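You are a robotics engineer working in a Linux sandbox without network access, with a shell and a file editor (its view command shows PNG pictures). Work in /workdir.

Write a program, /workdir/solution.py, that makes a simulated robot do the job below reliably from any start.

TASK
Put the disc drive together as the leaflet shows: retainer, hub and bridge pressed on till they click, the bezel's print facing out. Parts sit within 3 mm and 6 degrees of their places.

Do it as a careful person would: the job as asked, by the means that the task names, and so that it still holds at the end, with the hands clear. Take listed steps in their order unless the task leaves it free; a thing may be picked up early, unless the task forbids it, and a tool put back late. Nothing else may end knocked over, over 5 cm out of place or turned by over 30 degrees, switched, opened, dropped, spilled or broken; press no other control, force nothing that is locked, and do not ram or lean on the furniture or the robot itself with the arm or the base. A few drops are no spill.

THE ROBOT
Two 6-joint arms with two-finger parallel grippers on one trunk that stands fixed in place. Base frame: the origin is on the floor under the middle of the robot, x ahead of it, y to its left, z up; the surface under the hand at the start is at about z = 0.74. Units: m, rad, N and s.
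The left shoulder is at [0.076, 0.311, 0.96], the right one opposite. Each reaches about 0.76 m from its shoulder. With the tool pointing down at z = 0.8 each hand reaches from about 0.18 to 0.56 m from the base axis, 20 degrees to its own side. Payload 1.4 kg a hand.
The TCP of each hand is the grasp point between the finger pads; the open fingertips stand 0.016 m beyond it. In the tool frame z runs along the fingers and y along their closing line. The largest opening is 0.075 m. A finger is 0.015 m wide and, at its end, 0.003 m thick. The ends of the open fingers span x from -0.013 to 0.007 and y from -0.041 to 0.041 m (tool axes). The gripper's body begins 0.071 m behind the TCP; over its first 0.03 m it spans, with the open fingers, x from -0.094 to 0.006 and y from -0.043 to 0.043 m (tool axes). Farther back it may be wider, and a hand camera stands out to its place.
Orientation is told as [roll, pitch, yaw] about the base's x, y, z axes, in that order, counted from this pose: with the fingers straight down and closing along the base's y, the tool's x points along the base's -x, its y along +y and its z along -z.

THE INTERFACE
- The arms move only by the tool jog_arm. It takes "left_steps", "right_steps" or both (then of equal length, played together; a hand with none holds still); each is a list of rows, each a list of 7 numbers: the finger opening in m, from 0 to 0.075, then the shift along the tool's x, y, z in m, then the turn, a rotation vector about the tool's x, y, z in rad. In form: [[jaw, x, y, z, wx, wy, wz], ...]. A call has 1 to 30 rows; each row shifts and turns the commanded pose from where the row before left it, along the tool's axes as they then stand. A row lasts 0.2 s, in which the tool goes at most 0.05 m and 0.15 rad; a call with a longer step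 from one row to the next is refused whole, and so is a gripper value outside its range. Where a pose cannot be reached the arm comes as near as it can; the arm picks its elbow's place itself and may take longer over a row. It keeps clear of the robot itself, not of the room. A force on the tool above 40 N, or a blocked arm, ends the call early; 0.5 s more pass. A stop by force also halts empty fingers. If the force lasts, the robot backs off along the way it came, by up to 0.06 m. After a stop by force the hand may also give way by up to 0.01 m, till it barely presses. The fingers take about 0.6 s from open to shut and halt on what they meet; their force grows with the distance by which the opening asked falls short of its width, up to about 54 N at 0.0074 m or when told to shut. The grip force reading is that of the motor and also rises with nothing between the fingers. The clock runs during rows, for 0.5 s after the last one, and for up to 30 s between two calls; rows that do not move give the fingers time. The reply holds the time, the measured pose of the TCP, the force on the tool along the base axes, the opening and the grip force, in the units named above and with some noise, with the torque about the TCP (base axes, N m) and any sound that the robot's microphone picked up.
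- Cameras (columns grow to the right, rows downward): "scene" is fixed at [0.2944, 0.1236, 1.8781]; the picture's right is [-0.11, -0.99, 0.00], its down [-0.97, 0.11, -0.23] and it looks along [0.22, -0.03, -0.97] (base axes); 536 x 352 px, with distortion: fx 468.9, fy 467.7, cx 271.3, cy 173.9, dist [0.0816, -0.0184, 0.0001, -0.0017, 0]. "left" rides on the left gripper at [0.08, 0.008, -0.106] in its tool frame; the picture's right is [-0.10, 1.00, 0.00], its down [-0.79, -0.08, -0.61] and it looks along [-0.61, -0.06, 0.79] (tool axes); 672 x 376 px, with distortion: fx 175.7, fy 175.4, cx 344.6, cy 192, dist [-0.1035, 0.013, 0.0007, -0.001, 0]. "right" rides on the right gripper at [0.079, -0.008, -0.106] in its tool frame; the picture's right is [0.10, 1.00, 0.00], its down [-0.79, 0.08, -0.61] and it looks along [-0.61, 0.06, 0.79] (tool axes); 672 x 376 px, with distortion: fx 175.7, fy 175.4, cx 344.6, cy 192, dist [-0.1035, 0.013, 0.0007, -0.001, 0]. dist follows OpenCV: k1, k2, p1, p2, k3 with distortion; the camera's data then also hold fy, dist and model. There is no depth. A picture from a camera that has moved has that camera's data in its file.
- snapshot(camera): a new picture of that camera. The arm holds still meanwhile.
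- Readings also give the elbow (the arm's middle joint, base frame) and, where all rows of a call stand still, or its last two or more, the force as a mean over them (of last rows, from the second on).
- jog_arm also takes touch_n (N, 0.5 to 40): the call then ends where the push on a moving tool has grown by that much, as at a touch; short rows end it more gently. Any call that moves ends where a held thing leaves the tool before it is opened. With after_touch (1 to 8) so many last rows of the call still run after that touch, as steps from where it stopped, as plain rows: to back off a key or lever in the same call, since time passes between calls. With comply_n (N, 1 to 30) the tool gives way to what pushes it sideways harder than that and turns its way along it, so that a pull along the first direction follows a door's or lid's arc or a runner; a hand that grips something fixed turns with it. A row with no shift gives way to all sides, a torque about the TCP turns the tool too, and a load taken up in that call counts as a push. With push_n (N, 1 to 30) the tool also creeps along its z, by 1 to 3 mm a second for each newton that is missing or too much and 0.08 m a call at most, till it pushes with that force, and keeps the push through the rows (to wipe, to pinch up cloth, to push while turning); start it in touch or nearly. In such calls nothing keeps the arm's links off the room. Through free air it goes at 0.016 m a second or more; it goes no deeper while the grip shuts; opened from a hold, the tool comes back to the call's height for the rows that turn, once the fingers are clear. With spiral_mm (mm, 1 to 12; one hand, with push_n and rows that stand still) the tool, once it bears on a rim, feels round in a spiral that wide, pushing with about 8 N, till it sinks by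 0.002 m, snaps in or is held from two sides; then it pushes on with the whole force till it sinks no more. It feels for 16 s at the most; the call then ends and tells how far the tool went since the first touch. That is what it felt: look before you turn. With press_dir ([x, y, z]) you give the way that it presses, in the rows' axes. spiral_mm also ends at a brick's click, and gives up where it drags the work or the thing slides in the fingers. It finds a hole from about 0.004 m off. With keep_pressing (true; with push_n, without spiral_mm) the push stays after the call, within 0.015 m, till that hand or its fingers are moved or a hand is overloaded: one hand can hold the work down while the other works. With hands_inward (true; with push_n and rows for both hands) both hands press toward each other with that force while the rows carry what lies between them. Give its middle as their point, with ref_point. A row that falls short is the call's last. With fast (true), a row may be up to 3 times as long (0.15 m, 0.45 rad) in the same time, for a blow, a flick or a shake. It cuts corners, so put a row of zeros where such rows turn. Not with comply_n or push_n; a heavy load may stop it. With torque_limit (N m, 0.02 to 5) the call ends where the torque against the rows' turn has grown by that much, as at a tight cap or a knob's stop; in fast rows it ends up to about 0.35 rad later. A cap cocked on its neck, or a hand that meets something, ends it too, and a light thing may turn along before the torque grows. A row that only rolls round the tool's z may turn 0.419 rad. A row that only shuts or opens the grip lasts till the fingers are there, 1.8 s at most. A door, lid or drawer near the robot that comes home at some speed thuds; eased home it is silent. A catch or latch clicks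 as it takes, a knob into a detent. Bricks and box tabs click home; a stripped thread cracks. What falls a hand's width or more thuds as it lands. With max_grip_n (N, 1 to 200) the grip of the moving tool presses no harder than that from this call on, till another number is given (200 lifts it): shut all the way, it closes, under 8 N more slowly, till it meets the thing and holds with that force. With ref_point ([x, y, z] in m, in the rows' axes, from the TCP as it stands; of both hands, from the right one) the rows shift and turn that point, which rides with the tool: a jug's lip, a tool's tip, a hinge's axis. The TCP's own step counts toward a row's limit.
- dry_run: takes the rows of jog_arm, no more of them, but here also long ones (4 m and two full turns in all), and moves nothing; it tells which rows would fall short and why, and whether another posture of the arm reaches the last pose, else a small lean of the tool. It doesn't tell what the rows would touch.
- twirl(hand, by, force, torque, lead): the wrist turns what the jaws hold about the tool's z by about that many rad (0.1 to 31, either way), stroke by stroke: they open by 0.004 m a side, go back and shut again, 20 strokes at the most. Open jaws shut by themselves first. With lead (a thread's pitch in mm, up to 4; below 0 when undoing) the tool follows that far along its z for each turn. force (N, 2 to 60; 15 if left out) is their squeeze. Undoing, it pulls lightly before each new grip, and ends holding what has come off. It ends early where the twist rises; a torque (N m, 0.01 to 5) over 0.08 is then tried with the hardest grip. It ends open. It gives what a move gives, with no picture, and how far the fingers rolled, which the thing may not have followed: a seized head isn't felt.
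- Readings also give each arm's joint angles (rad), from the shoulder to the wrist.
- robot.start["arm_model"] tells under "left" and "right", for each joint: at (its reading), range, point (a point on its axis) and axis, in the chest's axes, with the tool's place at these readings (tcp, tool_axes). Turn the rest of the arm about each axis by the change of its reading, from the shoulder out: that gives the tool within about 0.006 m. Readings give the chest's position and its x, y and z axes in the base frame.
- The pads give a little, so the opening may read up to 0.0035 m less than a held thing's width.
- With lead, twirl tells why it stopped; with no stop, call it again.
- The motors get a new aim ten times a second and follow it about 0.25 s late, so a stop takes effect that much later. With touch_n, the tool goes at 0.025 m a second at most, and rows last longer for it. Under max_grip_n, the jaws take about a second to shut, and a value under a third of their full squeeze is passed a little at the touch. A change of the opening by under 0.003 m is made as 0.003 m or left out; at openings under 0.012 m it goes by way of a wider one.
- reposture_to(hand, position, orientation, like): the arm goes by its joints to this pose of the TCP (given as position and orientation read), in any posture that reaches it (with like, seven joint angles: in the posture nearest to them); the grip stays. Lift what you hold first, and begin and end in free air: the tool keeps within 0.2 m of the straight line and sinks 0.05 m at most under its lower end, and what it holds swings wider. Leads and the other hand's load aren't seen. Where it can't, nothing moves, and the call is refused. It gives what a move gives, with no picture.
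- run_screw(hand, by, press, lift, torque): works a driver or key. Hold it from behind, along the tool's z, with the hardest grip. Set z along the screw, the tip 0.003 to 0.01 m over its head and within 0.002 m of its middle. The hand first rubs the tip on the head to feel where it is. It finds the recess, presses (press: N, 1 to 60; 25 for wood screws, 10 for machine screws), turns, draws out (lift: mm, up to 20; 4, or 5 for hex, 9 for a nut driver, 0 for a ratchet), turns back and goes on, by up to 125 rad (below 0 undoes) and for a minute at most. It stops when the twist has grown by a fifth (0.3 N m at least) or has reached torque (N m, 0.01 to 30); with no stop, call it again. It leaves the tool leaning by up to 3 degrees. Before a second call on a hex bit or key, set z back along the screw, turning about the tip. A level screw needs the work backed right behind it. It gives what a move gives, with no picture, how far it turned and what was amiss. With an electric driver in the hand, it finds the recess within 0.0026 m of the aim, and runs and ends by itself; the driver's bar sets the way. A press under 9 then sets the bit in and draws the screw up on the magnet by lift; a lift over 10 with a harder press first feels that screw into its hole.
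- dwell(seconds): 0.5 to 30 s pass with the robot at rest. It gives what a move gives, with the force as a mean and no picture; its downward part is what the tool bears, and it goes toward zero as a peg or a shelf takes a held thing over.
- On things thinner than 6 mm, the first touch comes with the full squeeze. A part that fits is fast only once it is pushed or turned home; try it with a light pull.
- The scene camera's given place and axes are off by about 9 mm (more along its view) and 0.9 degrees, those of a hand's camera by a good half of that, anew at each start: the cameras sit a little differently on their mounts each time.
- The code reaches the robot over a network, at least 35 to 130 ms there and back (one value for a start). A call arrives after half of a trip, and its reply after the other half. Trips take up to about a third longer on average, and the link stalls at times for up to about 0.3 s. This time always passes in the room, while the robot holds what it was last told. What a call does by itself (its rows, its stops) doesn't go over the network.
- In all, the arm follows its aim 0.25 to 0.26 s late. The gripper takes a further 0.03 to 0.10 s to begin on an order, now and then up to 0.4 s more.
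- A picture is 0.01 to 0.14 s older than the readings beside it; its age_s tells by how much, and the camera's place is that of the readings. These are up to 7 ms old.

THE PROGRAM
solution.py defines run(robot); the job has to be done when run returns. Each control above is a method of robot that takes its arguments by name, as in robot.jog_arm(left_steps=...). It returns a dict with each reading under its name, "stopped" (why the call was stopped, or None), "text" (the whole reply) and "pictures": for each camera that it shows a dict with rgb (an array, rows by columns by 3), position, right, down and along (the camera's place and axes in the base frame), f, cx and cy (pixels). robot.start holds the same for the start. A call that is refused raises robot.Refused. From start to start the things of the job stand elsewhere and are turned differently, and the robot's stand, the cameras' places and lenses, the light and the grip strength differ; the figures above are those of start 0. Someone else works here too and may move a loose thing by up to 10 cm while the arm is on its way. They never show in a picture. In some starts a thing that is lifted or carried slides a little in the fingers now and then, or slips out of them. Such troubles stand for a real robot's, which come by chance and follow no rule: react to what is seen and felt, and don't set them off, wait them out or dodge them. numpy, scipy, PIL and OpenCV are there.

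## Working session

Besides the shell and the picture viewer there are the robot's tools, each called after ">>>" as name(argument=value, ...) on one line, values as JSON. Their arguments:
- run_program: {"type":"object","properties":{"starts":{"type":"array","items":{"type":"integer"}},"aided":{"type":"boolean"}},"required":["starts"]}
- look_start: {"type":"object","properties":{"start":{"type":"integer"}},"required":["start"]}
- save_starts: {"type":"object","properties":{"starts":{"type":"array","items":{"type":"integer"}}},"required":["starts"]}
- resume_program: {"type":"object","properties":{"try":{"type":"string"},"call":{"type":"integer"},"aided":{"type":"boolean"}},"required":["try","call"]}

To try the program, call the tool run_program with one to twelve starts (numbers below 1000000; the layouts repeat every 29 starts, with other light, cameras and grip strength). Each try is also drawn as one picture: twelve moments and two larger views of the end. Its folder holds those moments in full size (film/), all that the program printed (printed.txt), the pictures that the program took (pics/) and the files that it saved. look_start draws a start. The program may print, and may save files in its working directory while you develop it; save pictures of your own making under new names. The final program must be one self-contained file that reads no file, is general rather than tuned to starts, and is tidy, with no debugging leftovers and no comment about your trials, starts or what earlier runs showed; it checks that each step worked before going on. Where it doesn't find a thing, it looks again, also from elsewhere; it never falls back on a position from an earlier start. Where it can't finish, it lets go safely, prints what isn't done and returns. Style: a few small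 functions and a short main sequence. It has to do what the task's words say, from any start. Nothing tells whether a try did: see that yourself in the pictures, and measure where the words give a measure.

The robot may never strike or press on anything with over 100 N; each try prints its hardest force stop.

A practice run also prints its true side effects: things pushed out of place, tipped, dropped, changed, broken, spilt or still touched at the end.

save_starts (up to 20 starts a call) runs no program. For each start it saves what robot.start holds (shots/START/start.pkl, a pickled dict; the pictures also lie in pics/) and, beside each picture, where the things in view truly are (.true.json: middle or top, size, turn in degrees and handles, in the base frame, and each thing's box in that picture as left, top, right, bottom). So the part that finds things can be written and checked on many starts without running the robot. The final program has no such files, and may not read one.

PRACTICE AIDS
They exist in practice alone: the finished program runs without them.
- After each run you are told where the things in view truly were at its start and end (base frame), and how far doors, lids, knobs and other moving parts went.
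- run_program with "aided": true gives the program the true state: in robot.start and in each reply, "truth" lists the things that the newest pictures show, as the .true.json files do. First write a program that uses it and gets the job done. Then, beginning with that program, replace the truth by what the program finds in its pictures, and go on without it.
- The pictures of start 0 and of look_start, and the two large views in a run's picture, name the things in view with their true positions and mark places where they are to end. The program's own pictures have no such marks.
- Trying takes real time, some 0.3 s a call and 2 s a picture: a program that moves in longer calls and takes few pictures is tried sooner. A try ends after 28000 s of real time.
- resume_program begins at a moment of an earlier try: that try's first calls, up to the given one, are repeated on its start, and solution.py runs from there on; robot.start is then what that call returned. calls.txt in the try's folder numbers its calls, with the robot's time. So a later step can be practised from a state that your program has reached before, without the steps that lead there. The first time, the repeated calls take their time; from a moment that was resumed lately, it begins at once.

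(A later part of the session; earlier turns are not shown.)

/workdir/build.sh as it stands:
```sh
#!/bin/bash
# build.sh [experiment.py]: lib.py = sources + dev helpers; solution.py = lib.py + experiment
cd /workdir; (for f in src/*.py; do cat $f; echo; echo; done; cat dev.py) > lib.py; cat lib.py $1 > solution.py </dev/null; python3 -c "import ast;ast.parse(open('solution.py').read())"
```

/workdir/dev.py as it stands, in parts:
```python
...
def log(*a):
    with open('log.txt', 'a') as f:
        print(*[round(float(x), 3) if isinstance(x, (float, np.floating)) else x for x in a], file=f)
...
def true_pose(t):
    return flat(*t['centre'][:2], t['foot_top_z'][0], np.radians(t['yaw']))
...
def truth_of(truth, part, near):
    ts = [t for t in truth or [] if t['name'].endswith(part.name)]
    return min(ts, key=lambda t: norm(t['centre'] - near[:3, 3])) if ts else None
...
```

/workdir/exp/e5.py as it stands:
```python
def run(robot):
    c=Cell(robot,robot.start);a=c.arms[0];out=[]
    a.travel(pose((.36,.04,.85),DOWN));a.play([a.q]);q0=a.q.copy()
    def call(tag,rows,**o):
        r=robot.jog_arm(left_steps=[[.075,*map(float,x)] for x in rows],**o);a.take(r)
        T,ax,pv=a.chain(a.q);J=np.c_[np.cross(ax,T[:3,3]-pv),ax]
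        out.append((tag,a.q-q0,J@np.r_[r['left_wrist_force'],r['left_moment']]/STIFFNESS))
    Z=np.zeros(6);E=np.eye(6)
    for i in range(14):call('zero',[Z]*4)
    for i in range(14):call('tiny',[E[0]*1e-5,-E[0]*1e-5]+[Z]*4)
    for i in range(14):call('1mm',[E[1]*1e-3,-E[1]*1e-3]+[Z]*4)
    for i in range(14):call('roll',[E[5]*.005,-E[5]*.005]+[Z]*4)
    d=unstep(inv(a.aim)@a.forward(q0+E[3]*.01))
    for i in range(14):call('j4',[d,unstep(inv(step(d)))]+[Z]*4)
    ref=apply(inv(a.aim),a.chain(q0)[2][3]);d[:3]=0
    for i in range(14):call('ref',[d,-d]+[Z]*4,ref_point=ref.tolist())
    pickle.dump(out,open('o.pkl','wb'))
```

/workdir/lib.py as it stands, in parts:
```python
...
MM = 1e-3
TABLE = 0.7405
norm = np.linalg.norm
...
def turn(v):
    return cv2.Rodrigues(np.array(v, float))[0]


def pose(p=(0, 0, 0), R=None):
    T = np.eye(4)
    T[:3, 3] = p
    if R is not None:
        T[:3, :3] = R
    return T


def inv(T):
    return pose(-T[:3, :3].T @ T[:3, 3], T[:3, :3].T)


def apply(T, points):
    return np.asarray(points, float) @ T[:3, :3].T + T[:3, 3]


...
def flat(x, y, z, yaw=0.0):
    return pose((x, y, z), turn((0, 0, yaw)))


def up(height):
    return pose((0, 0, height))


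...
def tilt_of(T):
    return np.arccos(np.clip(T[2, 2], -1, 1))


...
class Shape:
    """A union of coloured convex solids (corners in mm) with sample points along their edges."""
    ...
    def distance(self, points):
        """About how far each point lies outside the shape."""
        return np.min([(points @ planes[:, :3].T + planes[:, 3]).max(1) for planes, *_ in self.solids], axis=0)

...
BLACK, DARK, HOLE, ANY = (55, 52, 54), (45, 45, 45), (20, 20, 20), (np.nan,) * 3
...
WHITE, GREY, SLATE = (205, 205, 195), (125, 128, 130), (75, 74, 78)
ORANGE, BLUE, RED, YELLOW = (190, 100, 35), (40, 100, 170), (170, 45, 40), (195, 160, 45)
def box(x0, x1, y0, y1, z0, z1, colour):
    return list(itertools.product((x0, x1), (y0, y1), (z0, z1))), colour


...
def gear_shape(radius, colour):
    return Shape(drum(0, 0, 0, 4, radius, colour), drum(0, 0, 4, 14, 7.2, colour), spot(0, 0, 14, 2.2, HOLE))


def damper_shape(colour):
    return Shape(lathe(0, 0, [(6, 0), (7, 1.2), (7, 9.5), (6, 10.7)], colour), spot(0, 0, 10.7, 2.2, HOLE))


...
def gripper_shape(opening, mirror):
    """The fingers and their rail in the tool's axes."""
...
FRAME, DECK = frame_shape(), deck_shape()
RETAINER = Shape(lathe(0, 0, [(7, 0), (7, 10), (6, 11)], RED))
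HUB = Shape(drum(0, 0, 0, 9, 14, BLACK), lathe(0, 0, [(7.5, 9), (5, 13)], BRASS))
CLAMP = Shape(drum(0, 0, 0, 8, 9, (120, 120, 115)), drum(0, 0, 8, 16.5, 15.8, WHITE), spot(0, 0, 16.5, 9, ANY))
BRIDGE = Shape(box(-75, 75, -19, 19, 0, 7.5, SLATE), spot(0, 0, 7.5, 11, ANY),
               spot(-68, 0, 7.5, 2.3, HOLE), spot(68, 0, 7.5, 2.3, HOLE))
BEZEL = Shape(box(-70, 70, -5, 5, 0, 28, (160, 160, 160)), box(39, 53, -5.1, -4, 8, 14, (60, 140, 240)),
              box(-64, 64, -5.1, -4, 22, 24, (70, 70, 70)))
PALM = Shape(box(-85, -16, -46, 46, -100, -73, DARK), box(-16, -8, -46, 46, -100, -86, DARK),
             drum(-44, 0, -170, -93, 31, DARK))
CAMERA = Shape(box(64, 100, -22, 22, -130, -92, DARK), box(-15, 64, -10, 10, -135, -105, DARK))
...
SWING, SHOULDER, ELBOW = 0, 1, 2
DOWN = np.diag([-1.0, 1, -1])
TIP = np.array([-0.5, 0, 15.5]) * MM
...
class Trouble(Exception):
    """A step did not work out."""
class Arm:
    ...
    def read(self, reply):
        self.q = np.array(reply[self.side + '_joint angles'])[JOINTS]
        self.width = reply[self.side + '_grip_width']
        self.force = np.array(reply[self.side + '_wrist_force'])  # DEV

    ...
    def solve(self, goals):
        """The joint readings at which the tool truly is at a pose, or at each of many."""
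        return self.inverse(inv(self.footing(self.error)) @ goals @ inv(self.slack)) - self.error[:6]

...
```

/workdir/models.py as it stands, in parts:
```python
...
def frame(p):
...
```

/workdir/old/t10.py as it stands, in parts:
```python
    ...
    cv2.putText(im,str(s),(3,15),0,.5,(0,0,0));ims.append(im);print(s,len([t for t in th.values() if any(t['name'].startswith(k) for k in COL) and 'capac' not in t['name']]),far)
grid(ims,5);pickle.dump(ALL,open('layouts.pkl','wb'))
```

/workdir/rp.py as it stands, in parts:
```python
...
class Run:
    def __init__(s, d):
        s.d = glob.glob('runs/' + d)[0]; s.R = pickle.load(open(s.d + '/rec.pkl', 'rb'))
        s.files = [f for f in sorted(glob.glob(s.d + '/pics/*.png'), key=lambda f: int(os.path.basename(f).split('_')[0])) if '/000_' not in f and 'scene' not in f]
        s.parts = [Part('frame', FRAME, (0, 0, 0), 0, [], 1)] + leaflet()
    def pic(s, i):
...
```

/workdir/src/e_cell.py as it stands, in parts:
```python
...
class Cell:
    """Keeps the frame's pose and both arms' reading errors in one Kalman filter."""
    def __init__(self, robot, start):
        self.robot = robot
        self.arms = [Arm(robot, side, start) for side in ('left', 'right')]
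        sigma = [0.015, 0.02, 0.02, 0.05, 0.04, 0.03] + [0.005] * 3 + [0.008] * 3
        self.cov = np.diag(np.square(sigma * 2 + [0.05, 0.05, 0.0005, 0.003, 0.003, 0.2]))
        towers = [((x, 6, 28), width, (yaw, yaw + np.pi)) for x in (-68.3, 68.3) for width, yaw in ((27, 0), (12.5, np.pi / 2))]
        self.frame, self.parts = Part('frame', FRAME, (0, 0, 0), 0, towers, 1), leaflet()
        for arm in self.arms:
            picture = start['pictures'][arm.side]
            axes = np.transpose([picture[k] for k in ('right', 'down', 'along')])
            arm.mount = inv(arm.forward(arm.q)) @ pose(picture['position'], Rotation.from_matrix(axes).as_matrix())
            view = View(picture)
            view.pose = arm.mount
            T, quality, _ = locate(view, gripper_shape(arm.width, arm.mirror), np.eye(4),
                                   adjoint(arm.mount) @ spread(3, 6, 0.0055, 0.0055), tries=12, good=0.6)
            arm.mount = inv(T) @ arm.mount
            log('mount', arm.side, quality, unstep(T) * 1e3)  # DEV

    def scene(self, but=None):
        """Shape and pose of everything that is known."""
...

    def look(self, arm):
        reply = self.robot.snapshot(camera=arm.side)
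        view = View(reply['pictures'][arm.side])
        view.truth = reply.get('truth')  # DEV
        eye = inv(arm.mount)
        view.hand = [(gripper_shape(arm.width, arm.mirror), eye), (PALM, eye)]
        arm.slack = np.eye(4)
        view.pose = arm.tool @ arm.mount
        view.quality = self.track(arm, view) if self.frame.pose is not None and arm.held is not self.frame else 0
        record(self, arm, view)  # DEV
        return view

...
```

```bash
cd /workdir && cat > src/c_parts.py <<'E'
ROUND, ACROSS, ALONG = np.arange(24) * np.pi / 12, (0, np.pi), (np.pi / 2, -np.pi / 2)


@dataclass
class Hold:
    point: tuple                 # where the fingertips go (mm)
    width: float                 # what lies between them (mm)
    yaws: tuple = tuple(ROUND)
    rests: bool = True           # whether the fingertips rest on something there
    leans: tuple = (0,)          # how far the closing line may slope


@dataclass(eq=False)
class Part:
    name: str
    shape: Shape
    seat: tuple                  # its place in the frame (mm)
    depth: float                 # how far it slides down there (mm)
    holds: list                  # the first is the one for seating it
    turns: int = 0               # in how many yaws it fits; 0 for a round part
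    clicks: bool = False
    pose: np.ndarray = None      # where it was last seen
    cov: np.ndarray = None
    in_hand: np.ndarray = None   # its pose in the tool's axes while it is held
    in_frame: np.ndarray = None  # its pose in the frame's axes once it is mounted

    @property
    def radius(self):
        return norm(self.shape.corners[:, :2], axis=1).max()


def frame_part():
    return Part('frame', FRAME, (0, 0, 0), 0, [Hold((x, 6, 27), 12.5, ALONG, False) for x in (-68.3, 68.3)]
                + [Hold((x, 6, 25), 27, ACROSS, False) for x in (-68.3, 68.3)], 1)


def leaflet():
    """The parts in the order of the leaflet's steps."""
    small, pinion = [Hold((0, 0, 0), 14)], [Hold((0, 0, 4), 14)]
    deck = [Hold((0, 17.7, 2.6), 31.5, ACROSS), Hold((0, -29, 2.6), 24)]
    bridge = [Hold((x, 0, 0), 38, ACROSS) for x in (0, -45, 45)] + [Hold((x, 0, 0), 65, ALONG) for x in (-43, 43)]
    bezel = [Hold((x, 0, 0), 10, ACROSS, leans=np.arange(-8, 9) / 10) for x in (0, -45, 45)]
    blue, orange = damper_shape(BLUE), damper_shape(ORANGE)
    return [Part('blue damper', blue, (-40, 80, 4), 18, small),
            Part('blue damper', blue, (40, 80, 4), 18, small),
            Part('orange damper', orange, (-40, -10, 4), 18, small),
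            Part('orange damper', orange, (40, -10, 4), 18, small),
            Part('white gear', gear_shape(17.3, WHITE), (-36, -56, 5), 15, pinion),
            Part('yellow gear', gear_shape(19.2, YELLOW), (-10, -56, 10), 15, pinion),
            Part('grey gear', gear_shape(22.3, GREY), (19, -56, 15), 21, pinion),
            Part('retainer', RETAINER, (19, -56, 29), 7, small, clicks=True),
            Part('deck', DECK, (0, 35, 15), 7, deck, 1),
            Part('hub', HUB, (0, 6, 29), 8, [Hold((0, 0, 0), 28)], clicks=True),
            Part('bridge', BRIDGE, (0, 6, 46), 8, bridge, 2, clicks=True),
            Part('clamp', CLAMP, (0, 6, 46), 8, [Hold((0, 0, 10), 32, rests=False)]),
            Part('bezel', BEZEL, (0, -97, 4), 17, bezel, 1)]
E
cat > src/g_plan.py <<'E'
# ---------------------------------------------------------------- choosing grasps and places

PITCHES = -np.arange(19) / 20
BENCH = flat(0.345, 0, TABLE, -np.pi / 2)  # here both hands reach the frame with their fingers upright
GAPE = 16 * MM


@dataclass(eq=False)
class Grasp:
    arm: Arm
    hold: Hold
    tool: np.ndarray  # the tool's pose in the part's axes
    opening: float
    lean: float
    cost: float


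def hold_pose(hold, yaw, pitch, lean=0):
    """Tool pose and opening with the lowest corner of the fingertips at the hold's height and the pads around it."""
    x = (6.5 * min(1, -pitch / 0.5) - 1.5) * MM
    tool = up((5.3 * MM - x) * np.sin(-pitch)) @ pose(R=turn((0, pitch, 0)) @ DOWN) @ pose((-x, 0, -TIP[2]))
    opening = min(hold.width * MM + GAPE + 24 * MM * abs(np.sin(lean)), 0.075)
    height = (opening / 2 + 3 * MM) * abs(np.sin(lean))
    slope = pose((0, (14 * MM - height) * np.tan(lean), height), turn((lean, 0, 0)))
    return flat(*np.array(hold.point) * MM, yaw) @ slope @ tool, opening


def clutter(cell, part):
    """Edge points of everything else."""
    return np.vstack([apply(T, shape.points[::2]) for shape, T in cell.scene(but=part)] + [cell.obstacles])


def clearance(arm, tool, opening, points):
    local = apply(inv(tool), points)
    local = local[(abs(local - [0, 0, -0.07]) < [0.115, 0.075, 0.1]).all(1)]
    if len(local) == 0:
        return 0.02
    return min(0.02, *(s.distance(local).min() for s in (gripper_shape(opening, arm.mirror), PALM, CAMERA)))


def strain(arm, tools):
    """How awkward each tool pose is: near the joints' limits, the trunk or the table."""
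    q = arm.solve(tools)
    margin = np.minimum(arm.margin(q), arm.margin(arm.solve(up(0.03) @ tools)))
    camera, rail = (tools @ [0.085, 0, -0.112, 1]).T, (tools @ [-0.08, 0, -0.085, 1]).T
    excess = [0.15 - margin, (1.2 - q[:, ELBOW]) / 2, q[:, ELBOW] - 2.45, 10 * (0.21 - np.minimum(camera[0], rail[0])),
              10 * (TABLE + 0.035 - camera[2])]
    cost = 4 * np.maximum(excess, 0).sum(0) + 0.15 * abs(q[:, 5])
    return np.where((margin > 0.02) & (camera[2] > TABLE + 0.015), cost, np.inf)


def crowding(arm, tool, opening, points):
    return 3 * np.exp(-clearance(arm, tool, opening, points) / 0.004)


def grasps(cell, part, at, holds, pitches, most=60):
    """The ways to take a part that lies at a pose, the best first."""
    points, found = clutter(cell, part), []
    points = points[norm(points - at[:3, 3], axis=1) < 0.2 + part.radius]
    for hold in holds:
        ways = np.array(list(itertools.product(hold.yaws, pitches, hold.leans if pitches is PITCHES else [0])))
        tools, openings = zip(*(hold_pose(hold, *way) for way in ways))
        for arm in cell.arms:
            costs = strain(arm, at @ tools) + 1.5 * norm(ways[:, 1:] * [1, 2], axis=1) + 0.5 * (hold is not holds[0])
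            costs += cell.whim * cell.rng.random(len(costs))
            found += [Grasp(arm, hold, tools[i], openings[i], ways[i, 2], costs[i] + crowding(arm, at @ tools[i], openings[i], points))
                      for i in np.argsort(costs)[:most] if np.isfinite(costs[i])]
    return sorted(found, key=lambda grasp: grasp.cost)


def seating(cell, part, arm, tool, frame):
    """Cost and pose (in the frame's axes) of the best way to seat a part that is held like this."""
    yaws = np.arange(part.turns) * np.pi if part.turns else ROUND
    seats = np.array([flat(*np.array(part.seat) * MM, yaw) for yaw in yaws])
    points = apply(frame @ inv(cell.frame.pose), clutter(cell, part))
    far = norm(points[:, :2] - apply(frame @ seats[0] @ tool, TIP)[:2], axis=1)
    points = points[(far > 11 * MM) & (far < 0.07) & (points[:, 2] > apply(frame @ seats[0] @ tool, TIP)[2] + 2 * MM)]
    tools = frame @ seats @ tool
    costs = strain(arm, tools)
    for i in np.flatnonzero(np.isfinite(costs)):
        costs[i] += 0.3 * crowding(arm, tools[i], (part.holds[0].width + 10) * MM, points)
    return costs.min(), seats[costs.argmin()]


def plan_seating(cell, part):
    """A nearly upright grasp with which the part can go straight to its seat, and that seat."""
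    plans = []
    for pitch in PITCHES[:5]:
        found = grasps(cell, part, part.pose, part.holds[:1], [pitch])
        for arm in cell.arms:
            for grasp in [g for g in found if g.arm is arm][:2 if part.turns else 1]:
                cost, seat = seating(cell, part, arm, grasp.tool, cell.frame.pose)
                plans.append((grasp.cost + 2 * cost, grasp, seat))
    return min(plans, key=lambda plan: plan[0], default=(np.inf, None, None))


def free_places(cell, part):
    """Poses on the table with room around them, and how handy each is for seating the part later."""
    places = np.array([flat(x, y, TABLE, yaw) for x, y, yaw in cell.rng.uniform([0.27, -0.4, -np.pi], [0.55, 0.4, np.pi], (4000, 3))])
    taken = [(shape, T) for shape, T in cell.scene(but=part)] + [(FRAME, BENCH)]
    room = cell.table.room(taken, places, part.shape)
    handy = np.full(len(places), np.inf)
    for arm, yaw in itertools.product(cell.arms, part.holds[0].yaws[::1 if part.turns else 4]):
        tool = hold_pose(part.holds[0], yaw, 0)[0]
        handy = np.minimum(handy, strain(arm, places @ tool) + 2 * seating(cell, part, arm, tool, BENCH)[0])
    cost = np.minimum(handy, 4 + 10 * abs(places[:, 1, 3])) + 8 * np.exp(-room / 0.008)
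    return places[room > 0.008], cost[room > 0.008]


def best_place(cell, part, arm, tool, places, costs):
    """Cost and pose of the best of some places to put a part that is held like this."""
    costs, points = costs + strain(arm, places @ tool), clutter(cell, part)
    options = [(costs[i] + crowding(arm, places[i] @ tool, 0.05, points), i) for i in np.argsort(costs)[:12]]
    cost, i = min(options)
    return cost, places[i]


def plan_shift(cell, part, places, costs):
    """A grasp and one of the places to carry the part to."""
    found = grasps(cell, part, part.pose, part.holds, PITCHES)
    plans = [(grasp, *best_place(cell, part, grasp.arm, grasp.tool, places, costs)) for grasp in found[:8] + found[8::6]]
    grasp, cost, place = min(plans, key=lambda plan: plan[0].cost + plan[1], default=(None, np.inf, None))
    if not np.isfinite(cost):
        raise Trouble(f'the {part.name} is out of reach')
    log('SHIFT', part.name, grasp.arm.side, grasp.hold.point, 'tilt', np.pi - tilt_of(grasp.tool), 'lean', grasp.lean, 'cost', grasp.cost, cost, 'elbow', grasp.arm.solve(part.pose @ grasp.tool)[2], part.pose[:2, 3], '->', place[:2, 3])  # DEV
    return grasp, place
E
cat > src/f_table.py <<'E'
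# ---------------------------------------------------------------- a map of the table

CORNER, GRAIN, CELLS = np.array([0.15, -0.6]), 2 * MM, (350, 600)


def footprint(shape, T):
    return cv2.convexHull(np.int32((apply(T, shape.corners)[:, 1::-1] - CORNER[::-1]) / GRAIN + 0.5))


class Table:
    def __init__(self):
        self.plain = np.ones(CELLS, np.uint8)

    def room(self, things, places, shape):
        """How far a shape would stay, at each place, from the things and from uneven ground."""
        free = self.plain.copy()
        for thing in things:
            cv2.fillConvexPoly(free, footprint(*thing), 0)
        room = cv2.distanceTransform(free, cv2.DIST_L2, 5) * GRAIN
        points = np.r_[shape.points[::len(shape.points) // 80 + 1], [[0, 0, 0]]]
        i, j = np.int32((places[:, :2, :3] @ points.T + (places[:, :2, 3] - CORNER)[..., None]) / GRAIN).swapaxes(0, 1)
        return room[i, j].min(1)
E
cat >> dev.py <<'E'
def use_truth(c, tr):
    tr = list(tr); TRUTH['frame'] = tr[0]; c.frame.pose = true_pose(tr.pop(0)); c.table = Table()
    for p in c.parts:
        t = truth_of(tr, p, BENCH @ pose(np.array(p.seat) * MM * [9, 1, 1]))
        if t: tr.remove(t); p.pose = true_pose(t)
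    ob = [np.zeros((0, 3))]
    for t in tr:
        s = np.array(t['size']) * 1e3; big = 8 * ('caddy' not in t['name']); sh = Shape(box(-s[0] / 2 - big, s[0] / 2 + big, -s[1] / 2 - big, s[1] / 2 + big, 0, s[2], ANY))
        for dx in (0, .064, .128)[:3 if big else 1]:
            T = pose((dx, 0, 0)) @ true_pose(t); ob.append(apply(T, sh.points[::3])); cv2.fillConvexPoly(c.table.plain, footprint(sh, T), 0)
    c.obstacles = np.vstack(ob); c.table.plain[:, int(.89 / GRAIN):] = 0
E
python3 - <<'E'
s=open('/workdir/src/e_cell.py').read()
a=s.index("        towers =");b=s.index("        for arm in self.arms:\n            picture")
s=s[:a]+"        self.frame, self.parts = frame_part(), leaflet()\n        self.rng, self.whim = np.random.default_rng(0), 0.0\n"+s[b:]
s=s.replace("def look(self, arm):","def look(self, arm, track=True):").replace("if self.frame.pose is not None and arm.held is not self.frame else 0","if track else 0")
open('/workdir/src/e_cell.py','w').write(s)
E
sed -i "s/Part('frame', FRAME, (0, 0, 0), 0, \[\], 1)/frame_part()/" rp.py
./build.sh exp/e5.py; cat > plan_test.py <<'E'
from rp import *
import lib,sys
out=[];lib.log=lambda *a:out.append(a)
c=Cell(None,pickle.load(open('shots/26/start.pkl','rb')));L=pickle.load(open('layouts.pkl','rb'))
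def in_way(p):
    P=apply(inv(BENCH)@p.pose,p.shape.points);return (abs(P[:,:2])<[.095,.127]).all(1).any()
for s in map(int,sys.argv[1:]):
    c.frame,c.parts=frame_part(),leaflet();use_truth(c,L[s]);line=[];t0=time.time()
    def shift(p,places=None):
        try:g,T=plan_shift(c,p,*(places or free_places(c,p)))
        except Trouble:line.append(p.name.upper()+' FAIL');return False
        o=out[-1];line.append(f"{p.name[:3]}{'' if g.hold is p.holds[0] else p.holds.index(g.hold)}({g.arm.side[0]} {o[5]:.2f}"+(f" l{g.lean:.1f}" if g.lean else '')+f" c{g.cost:.1f}+{o[10]:.1f})");p.pose=T;return True
    for p in c.parts:
        if p.pose is not None and in_way(p):shift(p)
    shift(c.frame,(np.array([BENCH]),np.zeros(1)));c.frame.pose=BENCH
    for p in c.parts:
        if p.pose is None:continue
        for k in range(4):
            cost,g,seat=plan_seating(c,p)
            if cost<2+k:break
            if not shift(p):break
        if cost>2:line.append(f'{p.name}!{cost:.1f}')
        p.in_frame=flat(*np.array(p.seat)*MM)
    print(s,f'{time.time()-t0:.0f}s',*line,flush=True)
E
(python3 plan_test.py $(seq 0 2 28) > /tmp/a.txt 2>&1 &  python3 plan_test.py $(seq 1 2 28) > /tmp/b.txt 2>&1; wait); sort -n /tmp/a.txt /tmp/b.txt
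```

```text
0 6s ora(r 0.00 c0.3+0.3) gre(r 0.00 c0.2+0.2) fra(l 0.85 c1.5+0.4) blu(l 0.40 c0.6+0.9) whi(r 0.60 c1.0+0.2) dec(l 0.80 c1.5+0.7) cla(r 0.60 c0.9+0.0) bez(r 0.87 l-0.5 c2.1+1.2)
1 5s ora(l 0.00 c0.0+0.7) cla(r 0.00 c0.0+0.1) fra(l 0.55 c0.9+0.1) gre(r 0.80 c2.2+0.8) dec(l 0.35 c0.6+1.0) bri4(r 0.50 c1.3+0.3) bez(r 0.60 l-0.6 c2.1+0.7)
2 4s hub(r 0.00 c0.0+0.1) fra1(r 0.40 c1.2+0.1) ora(l 0.30 c0.5+0.4) gre(r 0.65 c1.2+0.2) dec1(l 0.75 c1.6+0.8) cla(r 0.60 c0.9+0.0)
3 3s whi(l 0.00 c0.0+0.4) dec1(r 0.55 c1.4+0.7) fra3(r 0.75 c1.8+0.2) yel(r 0.80 c1.5+0.4) bez(r 0.76 l-0.1 c1.3+1.2)
4 5s ora(l 0.00 c0.0+0.3) whi(r 0.10 c0.2+0.2) yel(r 0.00 c0.2+0.2) fra(l 0.30 c0.5+0.1) blu(l 0.70 c1.7+0.9) ora(l 0.55 c0.9+0.4) dec1(l 0.35 c1.1+0.6) bri4(r 0.75 c2.1+0.5) bez2(r 0.66 l-0.1 c1.7+0.7)
5 5s ora(r 0.25 c0.4+0.3) gre(l 0.00 c0.1+0.1) cla(r 0.00 c0.0+0.0) bez(r 0.05 c0.3+0.6) fra(l 0.35 c0.6+0.1) blu(l 0.35 c0.6+0.9) whi(r 0.65 c1.0+0.3) dec1(l 0.55 c1.4+0.7) bri(r 0.70 c1.5+0.3)
6 4s whi(r 0.15 c0.3+0.3) fra(l 0.35 c0.6+0.1) ora(l 0.45 c0.7+0.4) dec(l 0.80 c1.3+0.6) bri(r 0.60 c1.5+0.3) bez(r 0.82 l-0.8 c3.1+0.7)
7 4s blu(r 0.00 c0.0+0.9) yel(r 0.00 c0.1+0.2) cla(l 0.00 c0.2+0.1) fra(l 0.65 c1.1+0.1) dec1(l 0.45 c1.2+0.6) bez(r 0.75 c1.2+1.2)
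8 4s yel(r 0.00 c0.2+0.2) hub(r 0.00 c0.0+0.1) bri(r 0.00 c0.1+0.3) fra(l 0.55 c0.9+0.1) ora(l 0.40 c0.6+0.3) ret(r 0.85 c2.8+0.8) bez(r 0.60 l-0.6 c2.1+0.7)
9 4s whi(r 0.05 c0.1+0.3) bez(r 0.00 c0.3+0.2) fra(l 0.50 c0.8+0.2) dec(l 0.55 c0.9+0.5) bri4(r 0.55 c1.5+0.4)
10 5s whi(r 0.00 c0.0+0.3) gre(r 0.00 c0.0+0.2) dec(r 0.00 c0.3+0.9) fra(l 0.40 c0.7+0.1) blu(l 0.80 c1.7+1.4) ora(l 0.65 c1.0+0.6) bri3(r 0.50 c1.3+0.3) bez(r 0.76 l-0.5 c2.1+0.7)
11 4s ora(r 0.20 c0.4+0.3) whi(r 0.00 c0.1+0.3) gre(r 0.00 c0.0+0.2) fra(l 0.35 c0.6+0.1) dec1(l 0.00 c0.9+0.6) bri(r 0.40 c1.1+0.3) bez(r 0.73 l-0.5 c1.9+0.7)
12 4s ora(l 0.00 c0.0+0.4) ret(l 0.10 c0.2+0.1) fra1(r 0.50 c1.4+0.1) blu(l 0.50 c0.8+0.9) ora(r 0.85 c2.8+0.8) gre(l 0.45 c0.7+0.2) dec1(l 0.75 c1.7+0.6) bri4(r 0.70 c2.2+0.6)
13 4s ora(r 0.00 c0.0+0.3) bri(r 0.00 c0.1+0.3) fra1(r 0.45 c1.3+0.1) whi(r 0.55 c0.9+0.3) dec1(l 0.65 c1.5+0.7) bez(r 0.61 l-0.6 c2.1+0.7)
14 3s ora(r 0.00 c0.3+0.4) gre(r 0.00 c0.0+0.2) fra(l 0.75 c1.3+0.3) dec1(l 0.80 c1.8+0.8) bez(r 0.60 l0.6 c2.3+0.7)
15 6s blu(r 0.00 c0.2+0.9) whi(r 0.05 c0.1+0.2) yel(r 0.00 c0.0+0.2) ret(r 0.00 c0.1+0.1) bri(r 0.40 c0.7+0.7) fra(l 0.30 c0.5+0.2) dec(l 0.45 c0.7+0.7) cla(r 0.80 c2.4+0.1) bez(r 0.76 l-0.5 c2.1+0.7)
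16 4s ora(r 0.00 c0.3+0.3) whi(l 0.00 c0.0+0.4) cla(r 0.00 c0.2+0.0) fra(l 0.35 c0.6+0.1) blu(l 0.70 c1.8+1.0) dec(l 0.55 c0.9+0.7) bri4(r 0.45 c1.3+0.3) bez(r 0.73 l-0.5 c2.1+0.7)
17 3s blu(r 0.00 c0.3+0.9) hub(r 0.00 c0.0+0.1) fra(l 0.65 c1.0+0.1) bez(r 0.98 l-0.8 c3.5+1.2)
18 6s ora(l 0.00 c0.0+0.3) ora(r 0.00 c0.0+0.3) hub(r 0.00 c0.1+0.0) fra(l 0.45 c0.8+0.1) blu(l 0.60 c0.9+1.0) whi(r 0.60 c1.2+0.4) dec(l 0.50 c0.8+0.5) bri4(r 0.50 c1.3+0.3) bez(r 0.00 c0.1+1.1)
19 5s ora(r 0.00 c0.3+0.3) whi(r 0.00 c0.0+0.2) gre(r 0.05 c0.2+0.2) fra(l 0.40 c0.6+0.1) blu(l 0.40 c0.7+1.1) ret(r 0.75 c2.0+0.1) dec(l 0.25 c0.4+0.9) bri3(r 0.55 c1.4+0.3) bez(r 0.66 l-0.6 c2.1+0.7)
20 4s blu(r 0.00 c0.1+0.9) fra1(r 0.60 c1.5+0.1) ora(l 0.50 c0.8+0.3) ret(r 0.80 c3.8+0.2) dec(l 0.65 c1.5+1.0) bez1(r 0.80 l-0.8 c3.3+0.7)
21 5s blu(l 0.00 c0.1+1.1) ora(r 0.00 c0.2+0.3) ret(l 0.00 c0.0+0.1) fra(l 0.50 c0.9+0.1) yel(r 0.45 c0.7+0.4) hub(l 0.50 c0.8+0.2) bez(r 0.50 l-0.5 c2.4+0.7)
22 4s gre(l 0.00 c0.3+0.1) fra(l 0.75 c1.2+0.3) ora(l 0.40 c0.7+0.3) dec1(l 0.75 c1.7+0.8) bri3(r 0.65 c2.2+0.6) bez(r 0.10 c0.3+1.1)
23 5s blu(r 0.15 c0.2+0.9) whi(l 0.00 c0.0+0.4) yel(r 0.00 c0.0+0.2) ret(r 0.00 c0.0+0.1) fra(l 0.45 c0.8+0.1) dec1(l 0.35 c1.1+0.6) hub(l 0.50 c0.8+0.2) bri4(r 0.45 c1.2+0.4) bez2(r 0.84 l0.3 c2.2+0.7)
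24 4s blu(r 0.05 c0.1+0.9) whi(r 0.00 c0.1+0.2) fra(l 0.35 c0.7+0.1) dec(l 0.50 c0.8+0.6) cla(r 0.70 c1.1+0.0) bez(r 0.75 l-0.4 c2.6+1.2)
25 4s ret(r 0.30 c0.6+0.1) hub(l 0.15 c0.3+0.1) fra(l 0.75 c1.2+0.3) ora(l 0.80 c2.5+0.8) dec(l 0.50 c0.8+0.7) bri4(r 0.60 c1.7+0.4) bez(r 0.83 l-0.8 c2.9+0.7)
26 3s blu(r 0.00 c0.0+0.9) hub(r 0.00 c0.0+0.1) fra(l 0.30 c0.6+0.1) dec1(l 0.00 c0.9+0.6) bri1(r 0.75 c2.3+0.3) bez(r 0.74 l-0.7 c2.4+0.7)
27 5s blu(r 0.00 c0.0+0.9) ora(l 0.00 c0.0+0.3) ora(r 0.00 c0.1+0.4) yel(r 0.00 c0.0+0.2) fra(l 0.60 c1.0+0.1) ret(r 0.65 c1.0+0.1) hub(l 0.50 c0.8+0.2) bez(r 0.52 l-0.5 c2.0+0.7)
28 2s gre(l 0.00 c0.1+0.1) fra(l 0.60 c1.0+0.1) ora(l 0.60 c0.9+0.4) dec1(l 0.75 c1.7+0.8)
```

```bash
cd /workdir && grep -v "^    look" runs/011_start26/log.txt | awk '/PART retainer/,/DONE retainer/' | cut -c1-170 | tail -22
```

```text
  hold 0.31 [-0.08  0.02 -0.01 -0.01 -1.59 -0.  ] at [-1.   -0.45 15.42] err [ 1.1 -1.  -1.3] true-seat [-1.   0.7 11.5] tilt 1
  line_up 2 height 2.983 off [ 1.34  1.06 -0.3   4.6  -4.84  1.68]
   nudge [ 0.    0.   -0.   -6.66 -1.01 -1.68] left [ 0.    0.   -2.    5.34 -1.01 -1.68]
  hold 0.295 [-0.01  0.01 -0.01  1.27 -2.57 -0.  ] at [-0.99 -0.44 15.42] err [ 0.6 -0.8 -0.9] true-seat [-1.9  2.7 10.5] tilt 0
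  line_up 3 height 2.885 off [-0.93 -0.56  0.17 -1.7   4.06  2.23]
   nudge [ 0.    0.    0.    4.23 -0.94 -2.22] left [ 0.    0.    0.   -7.77  1.06  0.78]
  hold 0.287 [ 0.12 -0.08 -0.01  0.6  -1.17 -0.  ] at [-1.06 -0.57 15.43] err [ 0.3 -0.2 -0.4] true-seat [ 0.  -0.3 10.5] tilt 1
  line_up 4 height 2.816 off [ 1.48  1.16 -0.34  4.32 -6.05 -2.05]
   nudge [ 0.    0.   -0.   -7.37 -0.    2.05] left [1.   0.   0.   0.63 0.   0.05]
  hold 0.295 [ 0.01  0.04 -0.01  0.65 -1.7  -0.  ] at [-1.09 -0.53 15.44] err [ 0.2 -0.6 -1. ] true-seat [-0.9  1.7 10.5] tilt 0
  line_up 5 height 2.606 off [-0.19 -0.02  0.03  0.02  0.83 -0.04]
  hold 0.317 [ 0.14 -0.07 -0.01 -0.44 -0.76 -0.  ] at [-1.17 -0.67 15.44] err [ 0.6  0.1 -1. ] true-seat [ 0.  -0.3  2.5] tilt 1
 SUNK 5.517 [-0.22 -0.69  1.49 -8.64 -8.72  1.74]
  hold 0.311 [ 0.01 -0.14 -0.01 -0.41  0.17 -0.  ] at [-1.11 -0.79 15.45] err [ 0.8  0.1 -1.4] true-seat [ 0.  -0.3  2.5] tilt 1
  !! 479.2 None ['heard: snap']
  press 10 [ 2.2  2.2 16.1] [-0.34  0.27 -3.44  0.57 -0.82  1.  ] 0
  hold 0.312 [-0.    0.11 -0.   -0.48 -0.21 -0.  ] at [-1.16 -0.7  15.45] err [ 0.7  0.5 -0.9] true-seat [ 0.  -0.3  0.5] tilt 0
  press 18 [ 2.3  2.2 22.8] [-2.12 -0.52 -3.51 -0.63  4.43  0.99] 0
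  hold 0.295 [-0.08  0.6   0.   -0.02 -0.81 -0.  ] at [-1.4  -0.14 15.45] err [ 0.1  0.4 -1.1] true-seat [ 0.  -0.3  0.5] tilt 0
  press 26 [ 1.8  1.3 29.2] [-3.06 -1.25 -4.69 -3.01 11.31 -0.02] 0
  hold 0.289 [-0.13  0.25 -0.   -0.59  0.2  -0.  ] at [-1.41  0.14 15.45] err [-0.2  0.1 -1.1] true-seat [ 0.  -0.3  0.5] tilt 1
DONE retainer err [-0.4 -1.  -0.5] true-seat [0.  0.7 0.5] tilt 0
```

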